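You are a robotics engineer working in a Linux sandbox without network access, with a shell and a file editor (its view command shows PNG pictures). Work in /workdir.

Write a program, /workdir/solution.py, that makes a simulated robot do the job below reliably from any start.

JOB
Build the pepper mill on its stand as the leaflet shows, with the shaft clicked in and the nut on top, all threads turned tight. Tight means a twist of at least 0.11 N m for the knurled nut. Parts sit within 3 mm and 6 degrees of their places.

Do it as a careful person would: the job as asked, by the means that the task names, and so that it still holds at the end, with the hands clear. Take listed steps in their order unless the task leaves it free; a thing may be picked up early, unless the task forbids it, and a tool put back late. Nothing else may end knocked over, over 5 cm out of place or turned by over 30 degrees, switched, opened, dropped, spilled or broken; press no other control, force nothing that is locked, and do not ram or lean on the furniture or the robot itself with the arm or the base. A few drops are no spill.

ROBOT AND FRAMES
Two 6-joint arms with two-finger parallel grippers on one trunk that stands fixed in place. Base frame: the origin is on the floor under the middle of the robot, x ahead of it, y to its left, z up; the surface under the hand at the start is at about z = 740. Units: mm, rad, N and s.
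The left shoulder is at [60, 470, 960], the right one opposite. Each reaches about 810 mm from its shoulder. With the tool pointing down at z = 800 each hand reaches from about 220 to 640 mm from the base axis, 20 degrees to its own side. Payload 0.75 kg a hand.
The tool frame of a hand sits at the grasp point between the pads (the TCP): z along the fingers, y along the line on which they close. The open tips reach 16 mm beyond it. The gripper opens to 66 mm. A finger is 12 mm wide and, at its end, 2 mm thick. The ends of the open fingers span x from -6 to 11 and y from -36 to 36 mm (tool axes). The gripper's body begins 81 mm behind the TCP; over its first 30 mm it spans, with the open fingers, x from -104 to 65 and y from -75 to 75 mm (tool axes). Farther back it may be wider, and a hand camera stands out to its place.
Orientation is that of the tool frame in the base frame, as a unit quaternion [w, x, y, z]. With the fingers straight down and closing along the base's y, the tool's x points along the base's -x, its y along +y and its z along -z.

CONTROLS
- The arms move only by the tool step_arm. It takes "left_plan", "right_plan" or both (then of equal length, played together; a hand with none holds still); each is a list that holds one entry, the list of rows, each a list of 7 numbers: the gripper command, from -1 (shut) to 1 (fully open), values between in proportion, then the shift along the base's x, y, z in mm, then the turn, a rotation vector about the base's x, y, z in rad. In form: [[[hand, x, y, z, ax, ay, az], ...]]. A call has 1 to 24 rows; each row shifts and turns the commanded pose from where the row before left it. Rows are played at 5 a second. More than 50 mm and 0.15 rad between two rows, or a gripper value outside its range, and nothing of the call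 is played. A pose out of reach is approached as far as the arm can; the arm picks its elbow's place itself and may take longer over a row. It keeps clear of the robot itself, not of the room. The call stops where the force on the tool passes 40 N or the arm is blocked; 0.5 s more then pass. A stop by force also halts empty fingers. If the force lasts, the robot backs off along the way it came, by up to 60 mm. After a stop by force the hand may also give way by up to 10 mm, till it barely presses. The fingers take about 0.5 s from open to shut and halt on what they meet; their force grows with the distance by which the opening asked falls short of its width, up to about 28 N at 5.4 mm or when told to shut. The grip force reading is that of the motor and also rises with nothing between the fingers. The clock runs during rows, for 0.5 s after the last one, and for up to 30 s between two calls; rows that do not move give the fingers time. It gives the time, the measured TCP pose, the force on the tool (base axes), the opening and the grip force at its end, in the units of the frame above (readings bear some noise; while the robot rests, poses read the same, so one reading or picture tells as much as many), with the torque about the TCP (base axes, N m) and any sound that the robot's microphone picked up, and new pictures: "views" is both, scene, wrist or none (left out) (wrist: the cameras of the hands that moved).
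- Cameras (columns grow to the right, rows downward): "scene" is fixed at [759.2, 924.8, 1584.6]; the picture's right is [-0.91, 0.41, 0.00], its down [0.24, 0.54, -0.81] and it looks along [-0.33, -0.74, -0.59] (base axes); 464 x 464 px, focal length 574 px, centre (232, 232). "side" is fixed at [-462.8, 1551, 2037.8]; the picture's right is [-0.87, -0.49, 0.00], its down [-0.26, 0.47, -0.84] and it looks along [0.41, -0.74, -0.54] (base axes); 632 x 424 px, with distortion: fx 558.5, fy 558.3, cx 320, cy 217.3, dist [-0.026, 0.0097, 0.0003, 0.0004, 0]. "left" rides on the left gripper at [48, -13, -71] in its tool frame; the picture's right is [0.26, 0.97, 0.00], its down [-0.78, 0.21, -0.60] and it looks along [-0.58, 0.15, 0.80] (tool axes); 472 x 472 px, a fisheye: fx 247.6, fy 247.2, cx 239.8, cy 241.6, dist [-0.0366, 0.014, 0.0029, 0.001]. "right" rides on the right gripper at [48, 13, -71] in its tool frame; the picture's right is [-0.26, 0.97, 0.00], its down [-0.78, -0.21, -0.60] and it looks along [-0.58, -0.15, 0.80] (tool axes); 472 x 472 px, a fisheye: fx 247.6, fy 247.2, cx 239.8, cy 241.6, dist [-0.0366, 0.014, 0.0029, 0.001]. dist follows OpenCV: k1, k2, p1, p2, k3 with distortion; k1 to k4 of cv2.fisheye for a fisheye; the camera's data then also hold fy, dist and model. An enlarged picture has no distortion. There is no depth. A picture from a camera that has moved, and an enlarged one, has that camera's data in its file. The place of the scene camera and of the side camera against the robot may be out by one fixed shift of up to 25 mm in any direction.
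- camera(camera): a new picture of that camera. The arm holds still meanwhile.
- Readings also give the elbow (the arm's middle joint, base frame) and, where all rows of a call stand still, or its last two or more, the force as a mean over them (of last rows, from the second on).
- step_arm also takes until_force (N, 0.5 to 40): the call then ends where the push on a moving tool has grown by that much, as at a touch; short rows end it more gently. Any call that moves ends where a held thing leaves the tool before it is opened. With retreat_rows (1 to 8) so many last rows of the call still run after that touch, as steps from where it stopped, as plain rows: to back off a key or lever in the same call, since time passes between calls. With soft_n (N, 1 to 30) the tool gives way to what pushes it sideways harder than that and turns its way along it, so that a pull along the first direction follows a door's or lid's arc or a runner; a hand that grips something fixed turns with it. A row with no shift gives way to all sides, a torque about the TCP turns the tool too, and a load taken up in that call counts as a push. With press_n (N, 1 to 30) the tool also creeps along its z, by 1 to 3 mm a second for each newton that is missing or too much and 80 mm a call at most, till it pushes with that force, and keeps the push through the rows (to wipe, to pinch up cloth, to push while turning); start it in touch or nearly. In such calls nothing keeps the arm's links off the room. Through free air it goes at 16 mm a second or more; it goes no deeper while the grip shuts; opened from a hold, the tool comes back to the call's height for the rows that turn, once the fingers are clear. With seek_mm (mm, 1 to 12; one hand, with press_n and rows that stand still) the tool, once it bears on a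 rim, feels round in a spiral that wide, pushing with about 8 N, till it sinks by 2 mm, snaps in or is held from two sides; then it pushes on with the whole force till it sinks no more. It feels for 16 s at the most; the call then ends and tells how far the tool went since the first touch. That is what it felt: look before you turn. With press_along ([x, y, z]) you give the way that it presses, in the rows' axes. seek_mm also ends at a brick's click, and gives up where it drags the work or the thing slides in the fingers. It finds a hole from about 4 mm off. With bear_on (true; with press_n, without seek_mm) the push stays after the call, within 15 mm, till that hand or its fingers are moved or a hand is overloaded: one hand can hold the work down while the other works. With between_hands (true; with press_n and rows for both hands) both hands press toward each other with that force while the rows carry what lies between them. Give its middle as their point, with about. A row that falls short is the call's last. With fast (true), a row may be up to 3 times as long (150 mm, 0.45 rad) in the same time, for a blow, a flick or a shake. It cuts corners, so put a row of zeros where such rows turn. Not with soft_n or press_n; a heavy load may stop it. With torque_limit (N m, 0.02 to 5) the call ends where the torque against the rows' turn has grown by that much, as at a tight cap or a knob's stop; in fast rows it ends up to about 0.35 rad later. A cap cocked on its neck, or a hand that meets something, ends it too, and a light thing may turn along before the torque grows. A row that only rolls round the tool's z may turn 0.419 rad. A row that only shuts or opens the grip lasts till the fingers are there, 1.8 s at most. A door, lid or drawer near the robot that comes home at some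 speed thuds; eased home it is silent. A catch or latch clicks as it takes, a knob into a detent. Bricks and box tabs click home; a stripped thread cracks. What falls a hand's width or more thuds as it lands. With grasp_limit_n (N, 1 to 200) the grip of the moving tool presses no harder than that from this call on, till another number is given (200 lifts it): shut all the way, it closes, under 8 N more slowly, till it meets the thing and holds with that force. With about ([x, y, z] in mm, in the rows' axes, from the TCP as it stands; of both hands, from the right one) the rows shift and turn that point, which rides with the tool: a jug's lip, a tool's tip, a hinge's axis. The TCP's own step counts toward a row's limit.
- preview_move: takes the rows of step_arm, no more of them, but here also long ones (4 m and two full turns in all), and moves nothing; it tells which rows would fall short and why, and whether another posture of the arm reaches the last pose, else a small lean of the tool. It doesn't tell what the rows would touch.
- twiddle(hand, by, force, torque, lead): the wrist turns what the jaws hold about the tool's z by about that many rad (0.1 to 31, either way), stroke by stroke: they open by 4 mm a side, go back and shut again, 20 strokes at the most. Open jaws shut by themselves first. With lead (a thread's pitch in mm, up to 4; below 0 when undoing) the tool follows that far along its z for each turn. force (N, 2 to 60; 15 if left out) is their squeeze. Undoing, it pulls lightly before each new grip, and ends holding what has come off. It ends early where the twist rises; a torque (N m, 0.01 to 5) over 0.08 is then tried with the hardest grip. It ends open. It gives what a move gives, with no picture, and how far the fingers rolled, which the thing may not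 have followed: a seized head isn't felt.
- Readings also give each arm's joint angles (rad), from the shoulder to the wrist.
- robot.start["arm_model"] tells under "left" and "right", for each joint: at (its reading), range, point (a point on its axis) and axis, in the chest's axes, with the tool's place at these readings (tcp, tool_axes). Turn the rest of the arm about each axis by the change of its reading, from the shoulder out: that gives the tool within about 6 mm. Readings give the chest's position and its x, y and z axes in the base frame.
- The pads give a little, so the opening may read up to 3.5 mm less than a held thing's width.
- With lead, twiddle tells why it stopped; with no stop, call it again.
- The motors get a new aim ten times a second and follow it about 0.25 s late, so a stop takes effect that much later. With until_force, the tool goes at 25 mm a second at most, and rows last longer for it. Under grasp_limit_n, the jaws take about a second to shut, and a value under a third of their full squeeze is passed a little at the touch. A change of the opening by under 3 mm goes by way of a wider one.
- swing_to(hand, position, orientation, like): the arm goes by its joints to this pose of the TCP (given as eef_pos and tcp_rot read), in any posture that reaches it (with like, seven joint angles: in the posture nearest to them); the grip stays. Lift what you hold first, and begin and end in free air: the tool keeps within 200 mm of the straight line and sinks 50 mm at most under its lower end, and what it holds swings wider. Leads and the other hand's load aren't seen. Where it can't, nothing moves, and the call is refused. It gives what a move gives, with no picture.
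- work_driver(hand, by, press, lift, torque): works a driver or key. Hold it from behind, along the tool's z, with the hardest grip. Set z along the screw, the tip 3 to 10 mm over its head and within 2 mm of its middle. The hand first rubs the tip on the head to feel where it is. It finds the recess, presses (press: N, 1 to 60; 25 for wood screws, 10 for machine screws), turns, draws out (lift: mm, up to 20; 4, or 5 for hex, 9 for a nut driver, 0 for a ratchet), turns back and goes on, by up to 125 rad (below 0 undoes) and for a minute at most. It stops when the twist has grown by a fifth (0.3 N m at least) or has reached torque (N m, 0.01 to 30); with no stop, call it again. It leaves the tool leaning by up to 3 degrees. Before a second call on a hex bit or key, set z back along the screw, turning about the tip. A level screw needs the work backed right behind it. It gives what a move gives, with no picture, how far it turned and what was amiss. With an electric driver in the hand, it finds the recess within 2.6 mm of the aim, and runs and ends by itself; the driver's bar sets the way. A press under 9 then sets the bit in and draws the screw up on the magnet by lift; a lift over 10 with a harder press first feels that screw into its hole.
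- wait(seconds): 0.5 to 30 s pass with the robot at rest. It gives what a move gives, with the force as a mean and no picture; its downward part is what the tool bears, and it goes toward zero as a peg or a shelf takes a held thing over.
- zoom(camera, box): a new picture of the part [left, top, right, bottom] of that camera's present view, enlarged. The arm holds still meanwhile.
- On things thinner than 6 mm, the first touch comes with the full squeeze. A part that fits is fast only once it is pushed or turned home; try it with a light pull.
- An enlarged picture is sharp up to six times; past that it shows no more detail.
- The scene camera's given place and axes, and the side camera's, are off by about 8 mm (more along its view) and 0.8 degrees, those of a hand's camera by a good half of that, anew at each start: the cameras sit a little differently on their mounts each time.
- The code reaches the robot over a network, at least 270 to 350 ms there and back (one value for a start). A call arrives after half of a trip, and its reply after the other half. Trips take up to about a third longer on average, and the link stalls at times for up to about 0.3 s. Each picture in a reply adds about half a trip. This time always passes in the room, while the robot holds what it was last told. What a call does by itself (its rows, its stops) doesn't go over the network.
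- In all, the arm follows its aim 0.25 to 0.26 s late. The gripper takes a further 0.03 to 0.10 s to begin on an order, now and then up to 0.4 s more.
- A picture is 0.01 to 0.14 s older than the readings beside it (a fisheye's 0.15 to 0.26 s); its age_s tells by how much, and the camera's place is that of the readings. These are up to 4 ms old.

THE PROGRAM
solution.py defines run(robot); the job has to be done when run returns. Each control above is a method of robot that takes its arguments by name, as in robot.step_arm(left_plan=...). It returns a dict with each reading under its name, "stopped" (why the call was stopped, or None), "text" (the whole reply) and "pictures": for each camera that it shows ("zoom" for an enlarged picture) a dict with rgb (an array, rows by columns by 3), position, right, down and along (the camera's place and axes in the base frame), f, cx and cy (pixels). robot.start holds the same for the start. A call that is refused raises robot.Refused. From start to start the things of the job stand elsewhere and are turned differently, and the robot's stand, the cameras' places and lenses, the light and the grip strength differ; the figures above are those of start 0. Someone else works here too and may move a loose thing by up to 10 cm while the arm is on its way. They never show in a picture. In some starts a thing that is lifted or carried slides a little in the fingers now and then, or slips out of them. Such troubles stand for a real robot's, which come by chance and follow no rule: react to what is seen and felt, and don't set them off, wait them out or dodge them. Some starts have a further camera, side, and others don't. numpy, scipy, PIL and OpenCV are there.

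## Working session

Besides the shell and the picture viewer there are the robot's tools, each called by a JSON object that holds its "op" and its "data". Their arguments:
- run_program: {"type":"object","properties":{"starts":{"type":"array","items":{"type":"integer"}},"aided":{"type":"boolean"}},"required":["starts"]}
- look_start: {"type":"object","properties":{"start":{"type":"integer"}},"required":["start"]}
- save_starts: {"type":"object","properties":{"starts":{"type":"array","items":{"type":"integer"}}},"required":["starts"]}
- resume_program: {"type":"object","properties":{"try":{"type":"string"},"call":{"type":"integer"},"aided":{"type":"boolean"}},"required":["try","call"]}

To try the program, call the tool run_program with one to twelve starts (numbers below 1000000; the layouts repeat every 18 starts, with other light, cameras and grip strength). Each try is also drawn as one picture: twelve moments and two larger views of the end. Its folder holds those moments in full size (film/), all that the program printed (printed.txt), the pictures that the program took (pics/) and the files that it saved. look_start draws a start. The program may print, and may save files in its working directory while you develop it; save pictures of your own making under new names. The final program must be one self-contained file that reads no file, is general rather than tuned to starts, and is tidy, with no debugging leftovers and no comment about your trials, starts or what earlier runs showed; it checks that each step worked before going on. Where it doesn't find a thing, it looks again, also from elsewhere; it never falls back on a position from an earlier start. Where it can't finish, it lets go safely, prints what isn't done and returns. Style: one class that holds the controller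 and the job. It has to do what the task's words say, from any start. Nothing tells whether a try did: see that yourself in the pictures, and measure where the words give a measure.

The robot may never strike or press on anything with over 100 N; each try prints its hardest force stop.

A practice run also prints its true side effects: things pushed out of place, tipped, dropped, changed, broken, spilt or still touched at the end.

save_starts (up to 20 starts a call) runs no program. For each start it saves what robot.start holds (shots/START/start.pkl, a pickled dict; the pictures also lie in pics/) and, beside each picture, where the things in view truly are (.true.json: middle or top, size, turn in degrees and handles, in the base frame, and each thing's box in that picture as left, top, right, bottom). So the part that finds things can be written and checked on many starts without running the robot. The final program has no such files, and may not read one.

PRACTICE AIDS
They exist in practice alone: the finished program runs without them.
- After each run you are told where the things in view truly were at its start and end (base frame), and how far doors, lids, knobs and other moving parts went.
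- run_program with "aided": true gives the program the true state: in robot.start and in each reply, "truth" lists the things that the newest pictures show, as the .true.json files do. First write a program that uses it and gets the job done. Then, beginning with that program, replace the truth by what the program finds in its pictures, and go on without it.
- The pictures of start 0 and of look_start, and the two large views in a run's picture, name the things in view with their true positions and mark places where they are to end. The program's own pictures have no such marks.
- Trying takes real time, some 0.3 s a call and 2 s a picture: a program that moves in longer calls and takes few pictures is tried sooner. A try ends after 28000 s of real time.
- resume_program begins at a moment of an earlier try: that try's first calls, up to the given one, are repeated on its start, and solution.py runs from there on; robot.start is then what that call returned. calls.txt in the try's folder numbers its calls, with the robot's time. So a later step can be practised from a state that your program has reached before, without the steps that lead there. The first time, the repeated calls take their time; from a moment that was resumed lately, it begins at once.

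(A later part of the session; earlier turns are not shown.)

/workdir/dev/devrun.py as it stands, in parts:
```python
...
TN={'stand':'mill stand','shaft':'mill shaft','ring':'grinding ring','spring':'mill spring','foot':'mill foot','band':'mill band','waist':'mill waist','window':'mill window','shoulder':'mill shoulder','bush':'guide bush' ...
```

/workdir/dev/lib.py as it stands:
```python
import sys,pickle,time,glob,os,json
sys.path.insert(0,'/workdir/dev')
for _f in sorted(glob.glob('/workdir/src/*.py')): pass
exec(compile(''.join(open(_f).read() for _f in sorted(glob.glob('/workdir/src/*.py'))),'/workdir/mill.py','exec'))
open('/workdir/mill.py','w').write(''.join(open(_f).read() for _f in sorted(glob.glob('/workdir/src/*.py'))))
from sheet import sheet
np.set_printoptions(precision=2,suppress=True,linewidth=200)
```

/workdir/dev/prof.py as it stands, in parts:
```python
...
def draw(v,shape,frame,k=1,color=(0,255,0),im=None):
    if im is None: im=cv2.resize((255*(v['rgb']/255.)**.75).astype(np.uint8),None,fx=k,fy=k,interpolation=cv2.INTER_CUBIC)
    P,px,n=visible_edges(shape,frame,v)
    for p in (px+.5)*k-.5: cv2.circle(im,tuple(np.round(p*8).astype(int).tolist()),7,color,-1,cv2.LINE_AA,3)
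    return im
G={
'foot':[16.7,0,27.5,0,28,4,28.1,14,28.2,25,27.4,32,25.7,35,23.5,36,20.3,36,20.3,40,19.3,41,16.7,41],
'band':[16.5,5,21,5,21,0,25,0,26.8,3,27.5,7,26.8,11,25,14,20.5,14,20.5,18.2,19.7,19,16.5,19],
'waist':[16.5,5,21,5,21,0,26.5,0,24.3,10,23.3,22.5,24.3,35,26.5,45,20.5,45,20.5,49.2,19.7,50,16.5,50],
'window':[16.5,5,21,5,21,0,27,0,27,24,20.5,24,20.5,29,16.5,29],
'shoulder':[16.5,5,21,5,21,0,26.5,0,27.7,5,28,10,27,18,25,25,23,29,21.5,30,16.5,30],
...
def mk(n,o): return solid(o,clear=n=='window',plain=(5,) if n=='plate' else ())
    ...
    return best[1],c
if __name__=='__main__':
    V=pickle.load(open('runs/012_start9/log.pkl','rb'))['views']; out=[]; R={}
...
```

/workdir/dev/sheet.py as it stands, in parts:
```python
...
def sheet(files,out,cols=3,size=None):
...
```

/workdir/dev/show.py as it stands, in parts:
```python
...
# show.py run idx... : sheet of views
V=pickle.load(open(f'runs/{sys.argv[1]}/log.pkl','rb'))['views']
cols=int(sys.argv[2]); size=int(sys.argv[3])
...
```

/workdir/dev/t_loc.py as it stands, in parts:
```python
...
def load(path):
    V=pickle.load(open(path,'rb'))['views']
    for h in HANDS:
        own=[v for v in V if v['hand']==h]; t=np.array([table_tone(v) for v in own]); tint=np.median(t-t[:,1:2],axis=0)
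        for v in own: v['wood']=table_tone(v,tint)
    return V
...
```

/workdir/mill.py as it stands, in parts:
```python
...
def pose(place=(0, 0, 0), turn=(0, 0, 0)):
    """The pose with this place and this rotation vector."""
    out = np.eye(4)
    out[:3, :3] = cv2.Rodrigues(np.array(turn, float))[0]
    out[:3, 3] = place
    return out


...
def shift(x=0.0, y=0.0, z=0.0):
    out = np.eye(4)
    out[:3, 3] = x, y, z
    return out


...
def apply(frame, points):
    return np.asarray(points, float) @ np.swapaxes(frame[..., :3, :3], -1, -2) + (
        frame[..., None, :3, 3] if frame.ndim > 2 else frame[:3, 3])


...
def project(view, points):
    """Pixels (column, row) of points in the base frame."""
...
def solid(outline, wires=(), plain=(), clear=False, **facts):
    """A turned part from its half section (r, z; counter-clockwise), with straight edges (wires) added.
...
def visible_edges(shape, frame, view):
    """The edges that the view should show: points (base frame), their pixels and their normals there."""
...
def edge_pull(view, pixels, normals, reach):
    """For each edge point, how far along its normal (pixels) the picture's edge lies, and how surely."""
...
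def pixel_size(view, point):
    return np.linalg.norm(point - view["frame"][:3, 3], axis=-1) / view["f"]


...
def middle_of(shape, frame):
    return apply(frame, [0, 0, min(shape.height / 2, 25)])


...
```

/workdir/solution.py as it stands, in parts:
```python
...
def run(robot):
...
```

{"op": "run_program", "data": {"starts": [9,8,11,16,1,7], "aided": true}}

```text
start 9: the program ran to its end; ended at 99 s after 72 calls; force stops 0; side effects: none; picture: runs/014_start9/film.png
truly, at the start (base frame, mm): mill stand middle [356.0, -65.0, 751.0], turned -178.0 degrees; grinding ring middle [317.0, -310.0, 747.0], turned 126.0 degrees; mill spring middle [427.0, -538.0, 751.0], turned 179.0 degrees; mill foot middle [501.0, 439.0, 760.0], turned -165.0 degrees; mill band middle [306.0, 141.0, 749.0], turned 5.0 degrees; mill waist middle [389.0, 98.0, 772.0], turned 144.0 degrees; mill window middle [594.0, 165.0, 754.0], turned 160.0 degrees; mill shoulder middle [589.0, 299.0, 755.0], turned 78.0 degrees; guide bush middle [563.0, -151.0, 748.0], turned -64.0 degrees; drive plate middle [465.0, -201.0, 756.0], turned 174.0 degrees; mill head middle [593.0, 56.0, 763.0], turned -134.0 degrees; mill shaft middle [587.0, -365.0, 850.0], turned -128.0 degrees; knurled nut middle [392.0, 30.0, 749.0], turned -152.0 degrees; mill body board middle [455.0, 260.0, 745.0], turned -90.0 degrees; mill works board middle [430.0, -347.0, 751.0], turned -92.0 degrees
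truly, at the end (base frame, mm): mill stand middle [356.0, -65.0, 751.0], turned -178.0 degrees; grinding ring middle [317.0, -310.0, 747.0], turned 126.0 degrees; mill spring middle [427.0, -538.0, 751.0], turned 179.0 degrees; mill foot middle [501.0, 439.0, 760.0], turned -165.0 degrees; mill band middle [306.0, 141.0, 749.0], turned 5.0 degrees; mill waist middle [389.0, 98.0, 772.0], turned 144.0 degrees; mill window middle [594.0, 165.0, 754.0], turned 160.0 degrees; mill shoulder middle [589.0, 299.0, 755.0], turned 78.0 degrees; guide bush middle [563.0, -151.0, 748.0], turned -64.0 degrees; drive plate middle [465.0, -201.0, 756.0], turned 174.0 degrees; mill head middle [593.0, 56.0, 763.0], turned -134.0 degrees; mill shaft middle [587.0, -365.0, 850.0], turned -128.0 degrees; knurled nut middle [392.0, 30.0, 749.0], turned -152.0 degrees; mill body board middle [455.0, 260.0, 745.0], turned -90.0 degrees; mill works board middle [430.0, -347.0, 751.0], turned -92.0 degrees; checked napkin middle [411.0, -732.0, 755.0], its own corners [[436.0, -699.0, 741.0], [472.0, -825.0, 741.0], [437.0, -689.0, 749.0], [352.0, -637.0, 741.0]], 31% lying open

start 8: the program ran to its end; ended at 93 s after 66 calls; force stops 0; side effects: none; picture: runs/014_start8/film.png
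truly, at the start (base frame, mm): mill stand middle [359.0, -121.0, 751.0], turned -158.0 degrees; grinding ring middle [559.0, -496.0, 747.0], turned -131.0 degrees; mill spring middle [265.0, -334.0, 751.0], turned -111.0 degrees; mill foot middle [523.0, 293.0, 767.0], turned 135.0 degrees; mill band middle [535.0, -12.0, 749.0], turned -142.0 degrees; mill waist middle [273.0, 89.0, 765.0], turned 103.0 degrees; mill window middle [342.0, 281.0, 764.0], turned -177.0 degrees; mill shoulder middle [427.0, 297.0, 765.0], turned -157.0 degrees; guide bush middle [460.0, -263.0, 754.0], turned 49.0 degrees; drive plate middle [424.0, -374.0, 756.0], turned 31.0 degrees; mill head middle [505.0, 173.0, 773.0], turned 82.0 degrees; mill shaft middle [387.0, -558.0, 860.0], turned -6.0 degrees; knurled nut middle [539.0, -329.0, 749.0], turned -152.0 degrees; mill works board middle [434.0, -431.0, 751.0], turned -77.0 degrees; mill body board middle [427.0, 202.0, 745.0], turned -85.0 degrees; pepper mill leaflet middle [714.0, -51.0, 873.0], turned -89.0 degrees
truly, at the end (base frame, mm): mill stand middle [359.0, -121.0, 751.0], turned -158.0 degrees; grinding ring middle [559.0, -496.0, 747.0], turned -131.0 degrees; mill spring middle [265.0, -334.0, 751.0], turned -111.0 degrees; mill foot middle [523.0, 293.0, 767.0], turned 135.0 degrees; mill band middle [535.0, -12.0, 749.0], turned -142.0 degrees; mill waist middle [273.0, 89.0, 765.0], turned 103.0 degrees; mill window middle [342.0, 281.0, 764.0], turned -177.0 degrees; mill shoulder middle [427.0, 297.0, 765.0], turned -157.0 degrees; guide bush middle [460.0, -263.0, 754.0], turned 49.0 degrees; drive plate middle [424.0, -374.0, 756.0], turned 31.0 degrees; mill head middle [505.0, 173.0, 773.0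], turned 82.0 degrees; mill shaft middle [387.0, -558.0, 860.0], turned -6.0 degrees; knurled nut middle [539.0, -329.0, 749.0], turned -152.0 degrees; mill body board middle [427.0, 202.0, 745.0], turned -85.0 degrees; mill works board middle [434.0, -431.0, 751.0], turned -77.0 degrees

start 11: the program ran to its end; ended at 113 s after 76 calls; force stops 0; side effects: none; picture: runs/014_start11/film.png
truly, at the start (base frame, mm): mill stand middle [439.0, 19.0, 751.0], turned 119.0 degrees; grinding ring middle [562.0, -156.0, 747.0], turned -62.0 degrees; mill spring middle [570.0, -394.0, 746.0], turned 98.0 degrees; mill foot middle [396.0, 491.0, 760.0], turned -63.0 degrees; mill band middle [602.0, 300.0, 755.0], turned 17.0 degrees; mill waist middle [594.0, -58.0, 765.0], turned -131.0 degrees; mill window middle [597.0, 408.0, 760.0], turned 95.0 degrees; mill shoulder middle [319.0, 215.0, 755.0], turned -112.0 degrees; guide bush middle [454.0, -489.0, 748.0], turned 155.0 degrees; drive plate middle [487.0, -256.0, 756.0], turned -88.0 degrees; mill head middle [319.0, 374.0, 763.0], turned 2.0 degrees; mill shaft middle [479.0, -140.0, 850.0], turned -162.0 degrees; knurled nut middle [405.0, -287.0, 759.0], turned 124.0 degrees; mill body board middle [489.0, 308.0, 745.0], turned -88.0 degrees; mill works board middle [464.0, -316.0, 751.0], turned -87.0 degrees
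truly, at the end (base frame, mm): mill stand middle [439.0, 19.0, 751.0], turned 119.0 degrees; grinding ring middle [562.0, -156.0, 747.0], turned -62.0 degrees; mill spring middle [570.0, -394.0, 746.0], turned 98.0 degrees; mill foot middle [396.0, 491.0, 760.0], turned -63.0 degrees; mill band middle [602.0, 300.0, 755.0], turned 17.0 degrees; mill waist middle [594.0, -58.0, 765.0], turned -131.0 degrees; mill window middle [597.0, 408.0, 760.0], turned 95.0 degrees; mill shoulder middle [319.0, 215.0, 755.0], turned -112.0 degrees; guide bush middle [454.0, -489.0, 748.0], turned 155.0 degrees; drive plate middle [487.0, -256.0, 756.0], turned -88.0 degrees; mill head middle [319.0, 374.0, 763.0], turned 2.0 degrees; mill shaft middle [480.0, -140.0, 850.0], turned -162.0 degrees; knurled nut middle [405.0, -287.0, 759.0], turned 124.0 degrees; mill body board middle [489.0, 308.0, 745.0], turned -88.0 degrees; checked napkin middle [411.0, -682.0, 755.0], its own corners [[436.0, -649.0, 741.0], [472.0, -775.0, 741.0], [437.0, -639.0, 749.0], [352.0, -587.0, 741.0]], 31% lying open; mill works board middle [464.0, -316.0, 751.0], turned -87.0 degrees

start 16: the program ran to its end; ended at 95 s after 67 calls; force stops 0; side effects: none; picture: runs/014_start16/film.png
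truly, at the start (base frame, mm): mill stand middle [368.0, 14.0, 751.0], turned 3.0 degrees; grinding ring middle [327.0, -141.0, 747.0], turned 155.0 degrees; mill spring middle [401.0, -143.0, 751.0], turned -105.0 degrees; mill foot middle [580.0, 216.0, 760.0], turned 16.0 degrees; mill band middle [597.0, 61.0, 749.0], turned -145.0 degrees; mill waist middle [593.0, -75.0, 765.0], turned 115.0 degrees; mill window middle [488.0, 400.0, 764.0], turned 28.0 degrees; mill shoulder middle [444.0, 251.0, 765.0], turned 67.0 degrees; guide bush middle [572.0, -522.0, 748.0], turned 6.0 degrees; drive plate middle [513.0, -296.0, 753.0], turned -134.0 degrees; mill head middle [324.0, 233.0, 763.0], turned -109.0 degrees; mill shaft middle [316.0, -482.0, 860.0], turned -160.0 degrees; knurled nut middle [439.0, -242.0, 759.0], turned 24.0 degrees; mill body board middle [455.0, 260.0, 745.0], turned -90.0 degrees; mill works board middle [396.0, -374.0, 751.0], turned -103.0 degrees
truly, at the end (base frame, mm): mill stand middle [368.0, 14.0, 751.0], turned 3.0 degrees; grinding ring middle [327.0, -141.0, 747.0], turned 155.0 degrees; mill spring middle [401.0, -143.0, 751.0], turned -105.0 degrees; mill foot middle [673.0, 218.0, 760.0], turned 16.0 degrees; mill band middle [597.0, 61.0, 749.0], turned -145.0 degrees; mill waist middle [593.0, -75.0, 765.0], turned 115.0 degrees; mill window middle [488.0, 400.0, 764.0], turned 28.0 degrees; mill shoulder middle [444.0, 251.0, 765.0], turned 67.0 degrees; guide bush middle [572.0, -522.0, 748.0], turned 6.0 degrees; drive plate middle [513.0, -296.0, 753.0], turned -134.0 degrees; mill head middle [324.0, 233.0, 763.0], turned -109.0 degrees; mill shaft middle [316.0, -482.0, 860.0], turned -160.0 degrees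; knurled nut middle [439.0, -242.0, 759.0], turned 24.0 degrees; mill body board middle [455.0, 260.0, 745.0], turned -90.0 degrees; mill works board middle [396.0, -374.0, 751.0], turned -103.0 degrees; checked napkin middle [411.0, -732.0, 755.0], its own corners [[436.0, -699.0, 741.0], [472.0, -825.0, 741.0], [437.0, -689.0, 749.0], [352.0, -637.0, 741.0]], 31% lying open

start 1: the program ran to its end; ended at 95 s after 68 calls; force stops 0; side effects: none; picture: runs/014_start1/film.png
truly, at the start (base frame, mm): mill stand middle [379.0, -143.0, 751.0], turned 7.0 degrees; grinding ring middle [319.0, -363.0, 755.0], turned 129.0 degrees; mill spring middle [262.0, -175.0, 751.0], turned 166.0 degrees; mill foot middle [367.0, 237.0, 770.0], turned 122.0 degrees; mill band middle [343.0, -21.0, 749.0], turned 9.0 degrees; mill waist middle [516.0, -133.0, 765.0], turned -143.0 degrees; mill window middle [450.0, 366.0, 762.0], turned -157.0 degrees; mill shoulder middle [531.0, 106.0, 761.0], turned 94.0 degrees; guide bush middle [429.0, -393.0, 758.0], turned 52.0 degrees; drive plate middle [453.0, -285.0, 756.0], turned 147.0 degrees; mill head middle [558.0, 246.0, 768.0], turned 68.0 degrees; mill shaft middle [310.0, -464.0, 850.0], turned -5.0 degrees; knurled nut middle [266.0, -358.0, 749.0], turned 170.0 degrees; mill works board middle [416.0, -424.0, 751.0], turned -89.0 degrees; mill body board middle [441.0, 203.0, 745.0], turned -100.0 degrees; pepper mill leaflet middle [741.0, -168.0, 873.0], turned -71.0 degrees
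truly, at the end (base frame, mm): mill stand middle [379.0, -143.0, 751.0], turned 7.0 degrees; grinding ring middle [319.0, -363.0, 755.0], turned 129.0 degrees; mill spring middle [262.0, -175.0, 751.0], turned 166.0 degrees; mill foot middle [367.0, 237.0, 770.0], turned 122.0 degrees; mill band middle [343.0, -21.0, 749.0], turned 9.0 degrees; mill waist middle [516.0, -133.0, 765.0], turned -143.0 degrees; mill window middle [450.0, 366.0, 762.0], turned -157.0 degrees; mill shoulder middle [531.0, 106.0, 761.0], turned 94.0 degrees; guide bush middle [429.0, -393.0, 758.0], turned 52.0 degrees; drive plate middle [453.0, -285.0, 756.0], turned 147.0 degrees; mill head middle [558.0, 246.0, 768.0], turned 68.0 degrees; mill shaft middle [310.0, -464.0, 850.0], turned -5.0 degrees; knurled nut middle [266.0, -358.0, 749.0], turned 170.0 degrees; mill body board middle [441.0, 203.0, 745.0], turned -100.0 degrees; mill works board middle [416.0, -424.0, 751.0], turned -89.0 degrees

start 7: the program ran to its end; ended at 98 s after 70 calls; force stops 0; side effects: none; picture: runs/014_start7/film.png
truly, at the start (base frame, mm): mill stand middle [448.0, 75.0, 751.0], turned 26.0 degrees; grinding ring middle [360.0, -72.0, 747.0], turned 160.0 degrees; mill spring middle [647.0, -283.0, 751.0], turned -111.0 degrees; mill foot middle [441.0, 593.0, 760.0], turned -37.0 degrees; mill band middle [458.0, 378.0, 759.0], turned 91.0 degrees; mill waist middle [557.0, 240.0, 771.0], turned -79.0 degrees; mill window middle [633.0, 549.0, 754.0], turned 42.0 degrees; mill shoulder middle [535.0, 324.0, 765.0], turned 1.0 degrees; guide bush middle [637.0, -69.0, 748.0], turned -14.0 degrees; drive plate middle [589.0, -265.0, 756.0], turned -62.0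 degrees; mill head middle [636.0, 115.0, 763.0], turned 85.0 degrees; mill shaft middle [271.0, -139.0, 735.0], turned -83.0 degrees; knurled nut middle [628.0, -363.0, 749.0], turned -22.0 degrees; mill works board middle [505.0, -210.0, 751.0], turned -90.0 degrees; mill body board middle [505.0, 410.0, 745.0], turned -90.0 degrees
truly, at the end (base frame, mm): mill stand middle [448.0, 75.0, 751.0], turned 26.0 degrees; grinding ring middle [360.0, -72.0, 747.0], turned 160.0 degrees; mill spring middle [647.0, -283.0, 751.0], turned -111.0 degrees; mill foot middle [441.0, 593.0, 760.0], turned -37.0 degrees; mill band middle [458.0, 378.0, 759.0], turned 91.0 degrees; mill waist middle [557.0, 240.0, 771.0], turned -79.0 degrees; mill window middle [633.0, 549.0, 754.0], turned 42.0 degrees; mill shoulder middle [535.0, 324.0, 765.0], turned 1.0 degrees; guide bush middle [637.0, -69.0, 748.0], turned -14.0 degrees; drive plate middle [589.0, -265.0, 756.0], turned -62.0 degrees; mill head middle [636.0, 115.0, 763.0], turned 85.0 degrees; mill shaft middle [271.0, -139.0, 735.0], turned -83.0 degrees; knurled nut middle [719.0, -381.0, 749.0], turned -18.0 degrees; mill body board middle [505.0, 410.0, 745.0], turned -90.0 degrees; checked napkin middle [461.0, -582.0, 755.0], its own corners [[486.0, -548.0, 741.0], [522.0, -675.0, 741.0], [487.0, -539.0, 749.0], [402.0, -487.0, 741.0]], 31% lying open
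```

```bash
cd /workdir; cat > dev/fits.py <<'E'
from prof import *
# fits.py run cols size idx... : views with their fitted shapes
V=pickle.load(open(f'runs/{sys.argv[1]}/log.pkl','rb'))['views']
cols=int(sys.argv[2]); size=int(sys.argv[3]); idx=[]
for a in sys.argv[4:]: idx+=list(range(len(V)))[slice(*[int(x) if x else None for x in a.split(':')])] if ':' in a else [int(a)]
ims=[]
for i in idx:
    v=V[i]; im=np.ascontiguousarray((255*(v['rgb']/255.)**.8).astype(np.uint8))
    fits=v.get('fit',[]); fits=[fits] if isinstance(fits,tuple) else fits
    for n,F in fits: draw(v,SHAPES[n] if isinstance(n,str) else n,F,im=im)
    cv2.putText(im,'%d %s'%(i,v.get('n','')),(4,18),0,.6,(255,255,0),1); ims.append(im)
sheet(ims,'v/a.png',cols,size)
E
for s in 9 8 11 16 1 7; do echo == $s; cut -c1-130 runs/014_start$s/log.txt; done; rm -f v/a.png; python3 dev/fits.py 014_start8 7 270 0:
```

```text
== 9
[10 13s] spring e[ 3.6 -2.1 -5.6] lean 174.6/0 score 0.41 right level 734.1 cpu 0.8
[17 24s] shaft e[ 2.6 -2.8 -0.7] lean 0.4/0 score 1.19 right level 739.2 cpu 1.9
[22 32s] ring e[ 2.9 -1.1  0.8] lean 179.3/0 score 0.78 right level 740.6 cpu 0.9
[27 38s] plate e[ 3.2 -1.5  1.9] lean 0.3/0 score 0.62 right level 741.8 cpu 0.8
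[31 44s] bush e[ 2.4 -1.4  1.3] lean 0.2/0 score 0.60 right level 741.3 cpu 0.8
[36 53s] Traceback (most recent call last):
  File "solution.py", line 10, in run
    d.cheat(n); t=time.process_time(); k=len(d.log); s=d.inspect(n); d.say(d.err(n),'score %.2f'%s,d.log[-1]['hand'],'level %.1f'%
                                                       ~~~~~~~~~^^^
  File "/workdir/mill.py", line 1384, in inspect
    views = self.close_views(spot, shape.radius + (25 if name != "stand" else 0), hands)
  File "/workdir/mill.py", line 1371, in close_views
    self.travel(hand, tool)
    ~~~~~~~~~~~^^^^^^^^^^^^
  File "/workdir/mill.py", line 1328, in travel
    if self.swing(hand, q):
       ~~~~~~~~~~^^^^^^^^^
  File "/workdir/mill.py", line 1148, in swing
    reply = self.call("swing_to", hand=hand, position=aim[:3, 3].tolist(),
                      orientation=np.roll(Rotation.from_matrix(aim[:3, :3]).as_quat(), 1).tolist(),
                      like=np.insert(leg, 2, 0).tolist())
  File "/workdir/dev/devrun.py", line 9, in call
    r=super().call(control,**kw); s.n+=1
  File "/workdir/mill.py", line 1058, in call
    reply = getattr(self.robot, control)(**arguments)
           ~~~~~~~~~~~~^^
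Refused: it found no way there; nothing moved

[43 63s] nut e[ 2.7 -1.5  0.1] lean 0.5/0 score 0.63 right level 740.0 cpu 0.7
[47 67s] head e[ 2.5 -2.3  4.1] lean 4.3/0 score 0.67 right level 742.6 cpu 0.6
[55 79s] waist e[ 3.9 -2.6 -0.2] lean 15.2/19 score 0.66 left level 740.7 cpu 0.8
[59 83s] band e[ 2.7 -0.7  0.7] lean 0.3/0 score 0.98 left level 740.1 cpu 0.8
[63 88s] window e[ 2.6 -1.8  1.1] lean 0.6/0 score 1.11 left level 740.4 cpu 0.7
[67 93s] shoulder e[ 3.1 -1.   1.1] lean 0.4/0 score 0.63 left level 740.9 cpu 0.7
[71 98s] foot e[ 2.5 -0.6  1.2] lean 0.1/0 score 1.06 left level 740.6 cpu 0.8
[71 98s] real 226.0854971408844 cpu 11.119014318
== 8
[11 14s] shaft e[ 3.3  0.5 -1.6] lean 0.7/0 score 1.01 right level 738.3 cpu 1.6
[15 21s] ring e[ 5.1 -1.3 -1.2] lean 179.2/0 score 0.65 right level 738.6 cpu 0.8
[19 27s] plate e[ 3.3 -0.7 -9. ] lean 179.6/0 score 0.37 right level 741.0 cpu 0.8
[23 33s] spring e[ 3.5 -2.3 -2.3] lean 0.6/0 score 0.53 right level 737.9 cpu 0.7
[28 40s] nut e[ 4.6 -1.  -0.1] lean 10.5/180 score 0.28 right level 738.6 cpu 0.8
[32 45s] bush e[ 4.4 -0.6  0.2] lean 30.8/31 score 0.70 right level 739.2 cpu 0.8
[37 51s] stand e[4.4 0.2 1.8] lean 0.1/0 score 0.89 right level 741.7 cpu 0.7
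[43 60s] band e[ 5.6 -0.8  0.5] lean 0.5/0 score 0.95 right level 739.8 cpu 0.8
[50 71s] waist e[ 3.6  2.9 -2.7] lean 178.4/0 score 0.40 left level 736.8 cpu 0.9
[54 76s] head e[ 3.4  1.2 -0.8] lean 1.6/0 score 0.39 left level 738.6 cpu 0.7
[58 82s] window e[ 3.7  1.3 -1.6] lean 0.1/0 score 0.87 left level 737.8 cpu 0.8
[62 87s] foot e[ 4.4  2.4 -2.3] lean 16.2/17 score 0.87 left level 737.2 cpu 0.8
[66 92s] shoulder e[ 3.3  2.4 -2.6] lean 0.1/0 score 0.75 left level 737.3 cpu 0.8
[66 92s] real 215.5264687538147 cpu 11.740611399
== 11
[11 14s] bush e[1.4 1.4 4. ] lean 0.3/0 score 0.68 right level 743.9 cpu 0.9
[15 19s] spring e[ 3.2 -8.7  0.9] lean 103.9/90 score -0.05 right level 738.5 cpu 0.8
[20 26s] nut e[2.7 1.3 1.8] lean 0.9/0 score 0.61 right level 741.7 cpu 0.9
[24 32s] plate e[ 2.2  2.  -5.9] lean 179.2/0 score 0.41 right level 744.0 cpu 0.8
[28 37s] ring e[3.1 0.7 2.2] lean 179.6/0 score 0.72 right level 742.1 cpu 0.7
[36 52s] shaft e[-0.9  0.9  1. ] lean 1.2/1 score 1.04 right level 740.9 cpu 6.2
[42 62s] waist e[2.8 1.5 1.4] lean 0.5/0 score 1.13 right level 741.2 cpu 1.5
[49 75s] stand e[1.1 1.3 2.6] lean 0.4/0 score 0.91 right level 742.1 cpu 2.2
[57 87s] shoulder e[2.3 0.7 1. ] lean 0.4/0 score 0.87 left level 740.9 cpu 0.9
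[61 92s] band e[1.7 1.2 2.9] lean 12.4/13 score 1.03 left level 743.0 cpu 0.7
[66 99s] head e[1.2 1.  1. ] lean 0.6/0 score 0.51 left level 740.8 cpu 0.7
[71 106s] window e[ 4.3  3.5 -0.9] lean 158.4/13 score 0.36 left level 738.1 cpu 0.8
[76 112s] foot e[ 0.1 -0.1  2.1] lean 0.3/0 score 1.10 left level 741.5 cpu 0.8
[76 112s] real 261.95447993278503 cpu 18.677161536
== 16
[11 16s] bush e[-0.  -0.8 -0.4] lean 1.0/0 score 0.66 right level 739.4 cpu 0.8
[16 24s] shaft e[ 0.7  1.8 -1.6] lean 1.2/0 score 0.83 right level 738.3 cpu 1.6
[21 32s] plate e[ 1.4 -1.2 -0.3] lean 41.8/42 score 0.69 right level 739.6 cpu 0.8
[25 38s] nut e[ 1.2 -1.1 -1.4] lean 1.1/0 score 0.44 right level 738.5 cpu 0.8
[29 43s] spring e[ 2.9 -0.3 -5.8] lean 3.5/0 score 0.40 right level 734.1 cpu 0.7
[33 48s] ring e[ 2.4  0.4 -0.5] lean 179.5/0 score 0.75 right level 739.3 cpu 0.9
[37 53s] waist e[ 2.6 -1.  -2.7] lean 0.2/0 score 1.06 right level 737.2 cpu 0.8
[45 66s] stand e[ 3.2  0.4 -0.2] lean 0.1/0 score 0.87 left level 739.6 cpu 0.8
[49 71s] band e[ 3.5 -2.  -2.3] lean 0.3/0 score 0.90 left level 737.0 cpu 0.8
[53 76s] foot e[-102.9   -5.5    8.5] lean 93.5/0 score 0.37 left level 740.0 cpu 0.7
[58 83s] head e[ 3.9 -1.2 -0.5] lean 0.4/0 score 0.49 left level 739.3 cpu 0.7
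[62 88s] shoulder e[ 4.3 -1.3 -1.6] lean 0.4/0 score 0.81 left level 738.2 cpu 0.7
[67 94s] window e[ 4.9 -0.3  1.7] lean 179.6/0 score 0.51 left level 741.1 cpu 0.8
[67 94s] real 212.6086711883545 cpu 12.248867003
== 1
[11 15s] shaft e[-1.6  1.8 -2.2] lean 0.3/0 score 1.06 right level 737.8 cpu 1.6
[17 25s] bush e[-1.9  1.6 -1.5] lean 0.6/0 score 0.70 right level 738.3 cpu 1.6
[22 32s] ring e[-2.4  0.6 -1.2] lean 39.1/39 score 0.70 right level 738.3 cpu 0.9
[26 37s] nut e[-2.7  0.5 -2. ] lean 1.0/0 score 0.52 right level 737.8 cpu 0.8
[30 42s] plate e[ -2.1   1.  -10.6] lean 179.1/0 score 0.41 right level 739.3 cpu 0.8
[35 49s] spring e[-2.5  1.  -6.5] lean 179.1/0 score 0.38 right level 733.6 cpu 0.8
[39 54s] stand e[-2.2  1.2 -0.7] lean 0.5/0 score 0.92 right level 738.6 cpu 0.8
[43 59s] waist e[-2.1  1.2 -3.8] lean 0.4/0 score 1.13 right level 736.0 cpu 0.9
[48 65s] band e[-2.2  1.  -2.8] lean 0.3/0 score 0.78 right level 736.6 cpu 0.9
[55 77s] shoulder e[-1.5  0.3 -3.6] lean 16.1/16 score 0.52 left level 735.6 cpu 0.7
[60 83s] foot e[-1.8 -0.5 -3. ] lean 0.5/0 score 1.00 left level 736.3 cpu 0.7
[64 89s] head e[-0.3  0.7 -0.4] lean 13.1/16 score 0.63 left level 740.7 cpu 0.6
[68 94s] window e[-1.5  1.3 -2. ] lean 163.7/18 score 0.70 left level 740.4 cpu 0.8
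[68 94s] real 211.58241605758667 cpu 12.966385632
== 7
[11 15s] nut e[-87.6  24.6  -0.3] lean 3.5/0 score 0.28 right level 739.2 cpu 0.9
[15 21s] spring e[ 1.6  7.8 -5.3] lean 3.3/0 score 0.38 right level 734.7 cpu 0.7
[19 26s] plate e[ 1.   5.7 -6.4] lean 179.3/0 score 0.53 right level 743.5 cpu 0.8
[23 31s] shaft e[2.6 4.4 0.8] lean 108.4/108 score 1.07 right level 740.8 cpu 1.6
[27 37s] ring e[-0.   4.5  0.2] lean 179.3/0 score 0.64 right level 740.0 cpu 0.8
[33 46s] bush e[0.4 6.3 1.2] lean 0.5/0 score 0.74 right level 741.1 cpu 0.8
[41 58s] stand e[-0.5  3.4  1.2] lean 0.2/0 score 0.88 left level 740.9 cpu 0.8
[47 67s] head e[-1.2  5.8  3.1] lean 4.3/0 score 0.61 left level 741.7 cpu 0.9
[52 74s] waist e[-1.9  4.7 -0.9] lean 14.7/14 score 0.93 left level 739.1 cpu 0.9
[56 78s] shoulder e[-3.3  4.4  0.4] lean 0.1/0 score 0.72 left level 740.4 cpu 0.7
[60 83s] band e[-3.6  3.2  0.9] lean 0.1/0 score 0.88 left level 740.3 cpu 0.8
[65 90s] window e[-5.7  6.8 -0.3] lean 0.4/0 score 1.03 left level 739.0 cpu 0.8
[70 97s] foot e[-7.5  4.1  1. ] lean 0.3/0 score 0.99 left level 740.3 cpu 0.8
[70 97s] real 217.6457326412201 cpu 11.771064875
```

View /workdir/v/a.png

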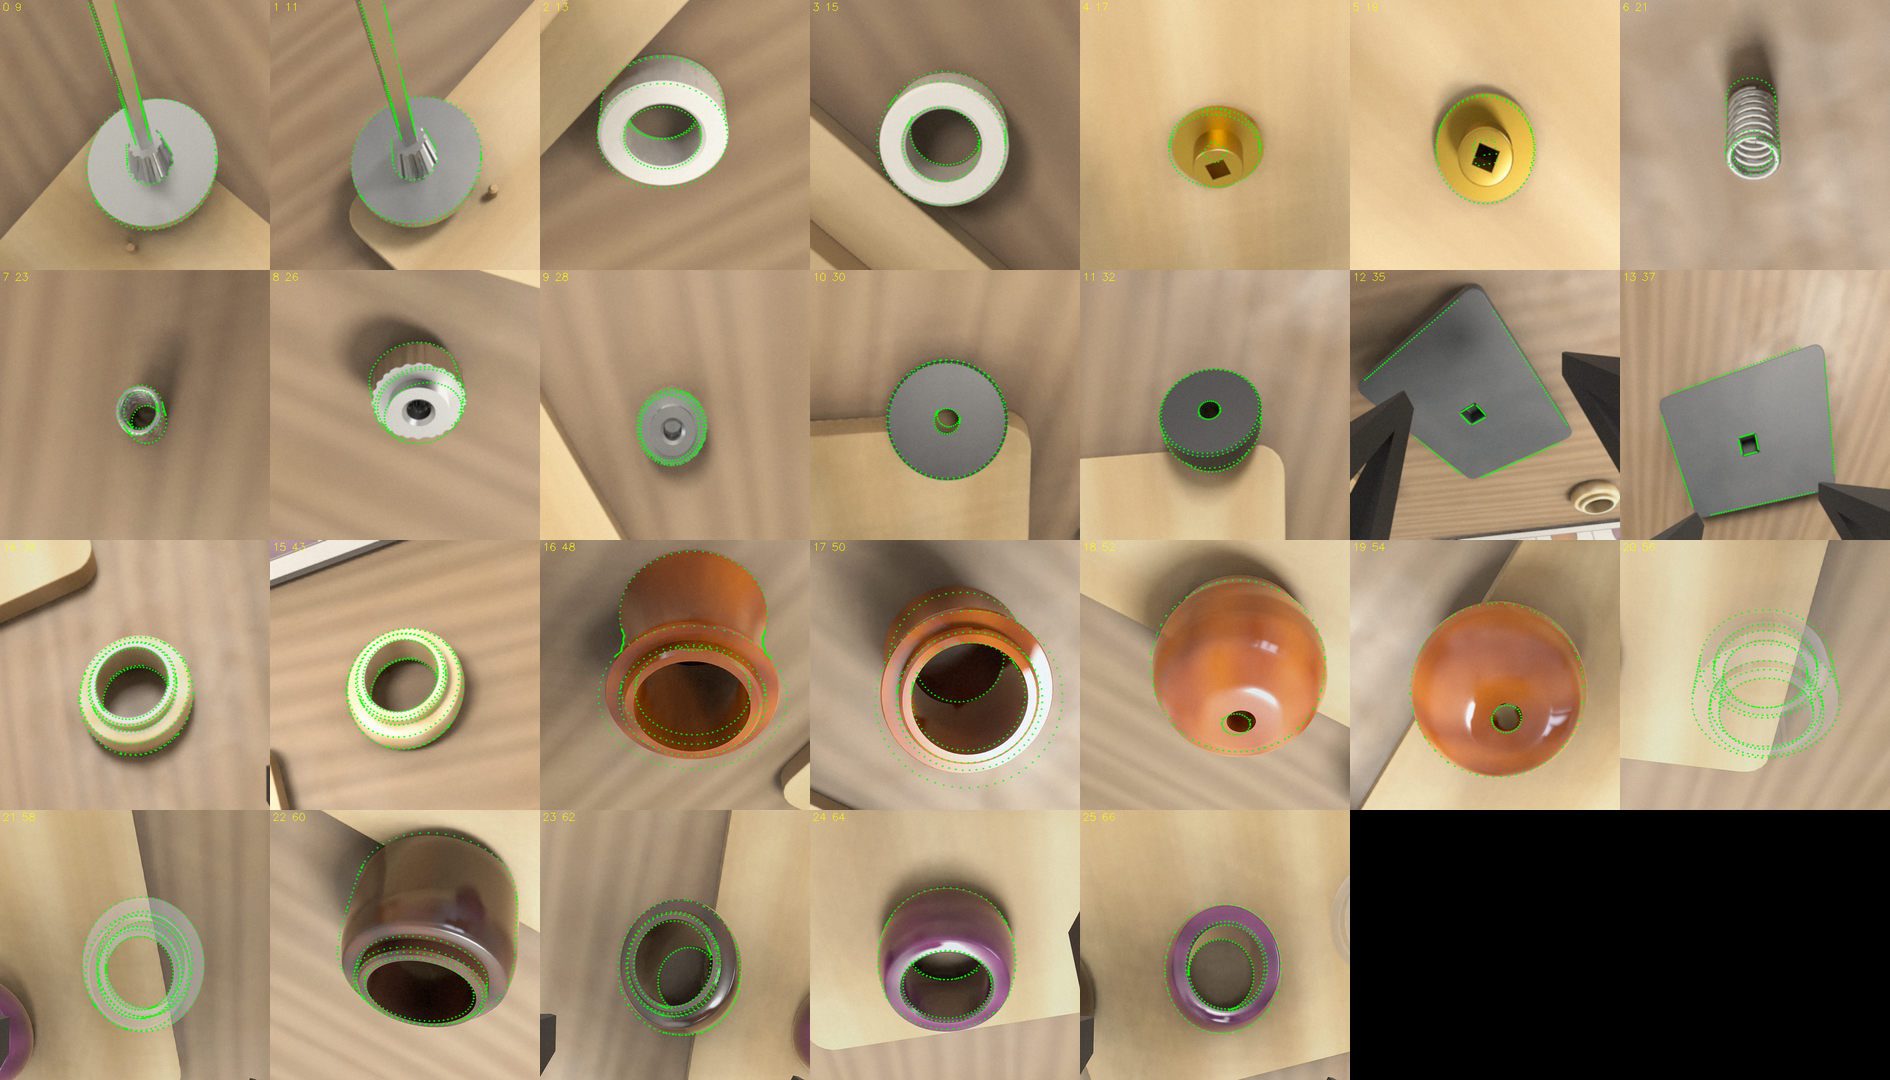

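```bash
cd /workdir; cat > dev/crop.py <<'E'
from prof import *
# crop.py name mm size cols run... : crops round the named part in all views fitted to it
name,mm,size,cols=sys.argv[1],float(sys.argv[2]),int(sys.argv[3]),int(sys.argv[4]); ims=[]
for r in sys.argv[5:]:
    for v in pickle.load(open(f'runs/{r}/log.pkl','rb'))['views']:
        if 'fit' in v and v['fit'][0] in name.split(','):
            c=middle_of(SHAPES[v['fit'][0]],v['fit'][1]); p=project(v,c); k=size/(2*mm/pixel_size(v,c))
            M=np.array([[k,0,size/2-k*p[0]],[0,k,size/2-k*p[1]]]); ims.append(cv2.warpAffine(v['rgb'],M,(size,size),flags=cv2.INTER_CUBIC))
sheet(ims,'v/a.png',cols,size)
E
rm -f v/a.png; python3 dev/crop.py spring,nut,plate 18 310 6 014_start8 014_start11 014_start9
```

```text
(no output)
```

View /workdir/v/a.png

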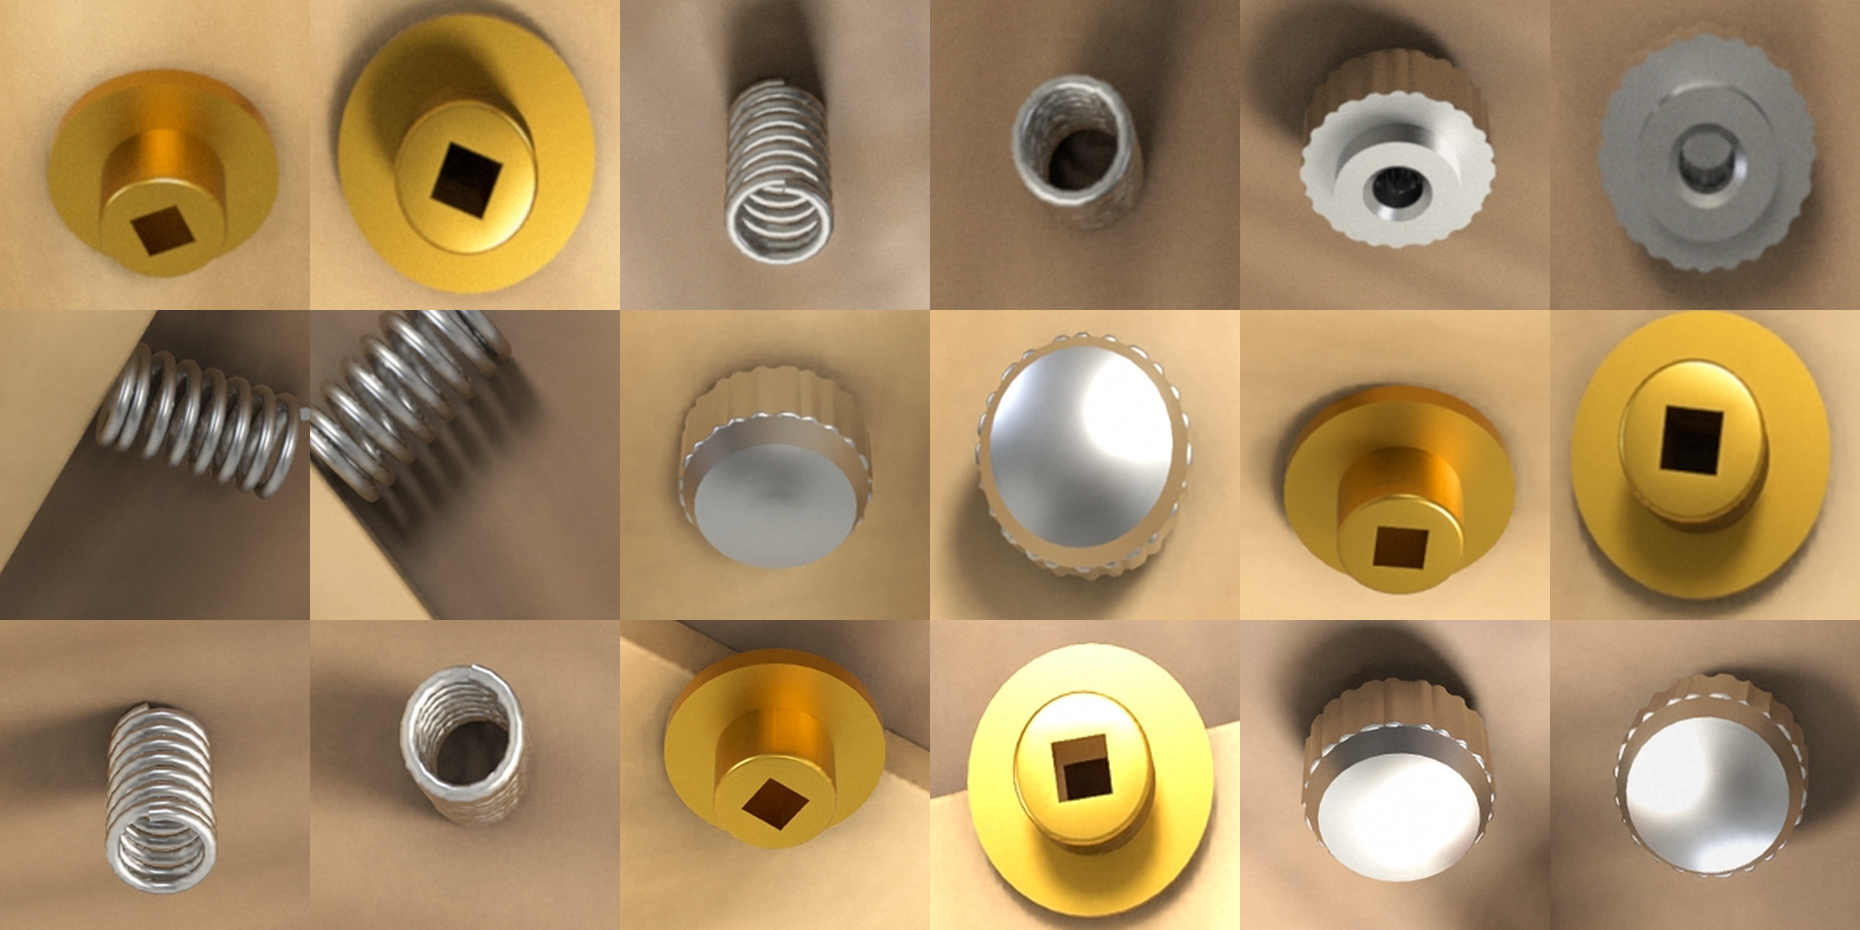

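```bash
cd /workdir; cat > dev/prof3.py <<'E'
from prof import *
from devrun import TN
def pairs(name,runs=('014_start9','014_start8','014_start11','014_start16','014_start1','014_start7')):
    out=[]
    for r in runs:
        V=pickle.load(open(f'runs/{r}/log.pkl','rb'))['views']; vs=[v for v in V if v.get('fit',[0])[0]==name]
        good=[v for v in V if v.get('fit',[0])[0] in('bush','shoulder','band','ring') and vs and v['hand']==vs[0]['hand']]
        if len(vs)==2 and not (r,name) in(('014_start16','foot'),('014_start7','nut')):
            c=np.array(vs[0]['truth'][TN[name]]['centre'])
            w=np.array([1/(100+np.linalg.norm(v['fit'][1][:3,3]-c))**2 for v in good])
            bias=w@np.array([apply(v['fit'][1],[0,0,SHAPES[v['fit'][0]].height/2])-v['truth'][TN[v['fit'][0]]]['centre'] for v in good])/w.sum()
            out.append((r,vs,c+bias,vs[0]['truth'][TN[name]]['tilt']))
    return out
G.update(nut=[2.5,1.2,3.7,0,6.7,0,6.7,3,10.9,3,10.9,12.8,10.2,13,8.5,16.5,4.6,17.6,0,18,0,12,2.5,12],
 ring=[9.5,.5,10,0,15.5,0,16,.5,16,13.5,15.5,14,10,14,9.5,13.5],
 plate=[2.8,0,13,0,13,3,6.9,3,6.9,11.6,6.5,12,2.8,12],
 head=[4,5,14,5,14,0,20.1,0,25.1,7,27.7,14,28,20,26.3,28,22.6,35,16.2,41,10,44.7,4.1,46])
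if __name__=='__main__':
  ims=[]
  for n in sys.argv[1:]:
    o0=np.reshape(G[n],(-1,2)).astype(float); o=o0.copy(); mk=lambda o:solid(o,plain=(len(o)-1,) if n=='plate' else ())
    sh=mk(o); D=[]
    for r,vs,c,t in pairs(n):
        if t in(0,180):
            F=pose(c,[np.radians(t),0,0])@shift(z=-sh.height/2); F0=F; F=fit(sh,F,vs,lambda f:gap(F0,f)/[2,2,1.5,.004,.004,1])[0]; D+=[[v,F] for v in vs]
    for reach in(.5,.35,.25,.2):
        for d in D: F0=d[1]; d[1]=fit(sh,F0,[d[0]],lambda p:gap(F0,p)/[.4,.4,.4,.003,.003,1],(.5,.3))[0]
        def score(o):
            sh=mk(o); tot=[]
            for v,f in D:
                P,px,nn=visible_edges(sh,f,v); tot.append(edge_pull(v,px,nn,max(reach/pixel_size(v,P.mean(0)),.8))[1])
            return np.concatenate(tot).mean()
        cur=score(o)
        for col in(0,1):
            for val in np.unique(o0[:,col]):
                if val==0 or(col==1 and val==o0[:,1].max()): continue
                m=o0[:,col]==val; base=o.copy()
                for dlt in np.array([-2,-1,-.4,.4,1,2])*reach:
                    o2=base.copy(); o2[m,col]+=dlt; s=score(o2)
                    if s>cur+.002: cur,o=s,o2
        sh=mk(o)
    print(n,'%.2f'%cur,[round(x,1) for x in o.ravel().tolist()],flush=True)
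    for v,f in D[:4]:
        c=middle_of(sh,f); p=project(v,c); k=2 if sh.radius<20 else 1; im=draw(v,sh,f,k); x,y=np.clip((p*k).astype(int)-236,0,472*(k-1)); ims.append(im[y:y+472,x:x+472])
  sheet(ims,'v/a.png',4,400)
E
rm -f v/a.png; time python3 dev/prof3.py nut ring plate head
```

```text
nut 0.68 [2.8, 1.2, 3.8, 0.0, 7.0, 0.0, 7.0, 3.8, 10.8, 3.8, 10.8, 12.5, 10.6, 13.0, 9.0, 16.2, 4.6, 17.6, 0.0, 18.0, 0.0, 12.0, 2.8, 12.0]
ring 0.85 [9.5, 1.4, 11.4, 0.0, 14.5, 0.0, 16.0, 1.4, 16.0, 13.5, 14.5, 14.0, 11.4, 14.0, 9.5, 13.5]
plate 0.80 [2.8, 0.0, 13.0, 0.0, 13.0, 2.9, 7.0, 2.9, 7.0, 11.6, 5.5, 12.0, 2.8, 12.0]
head 0.58 [2.8, 5.0, 14.0, 5.0, 14.0, 0.0, 20.1, 0.0, 25.8, 6.0, 27.2, 14.5, 27.9, 20.0, 27.3, 28.1, 23.6, 34.4, 16.2, 40.5, 10.0, 44.7, 4.1, 46.0]
real	0m14.942s
user	0m13.066s
sys	0m1.976s
```

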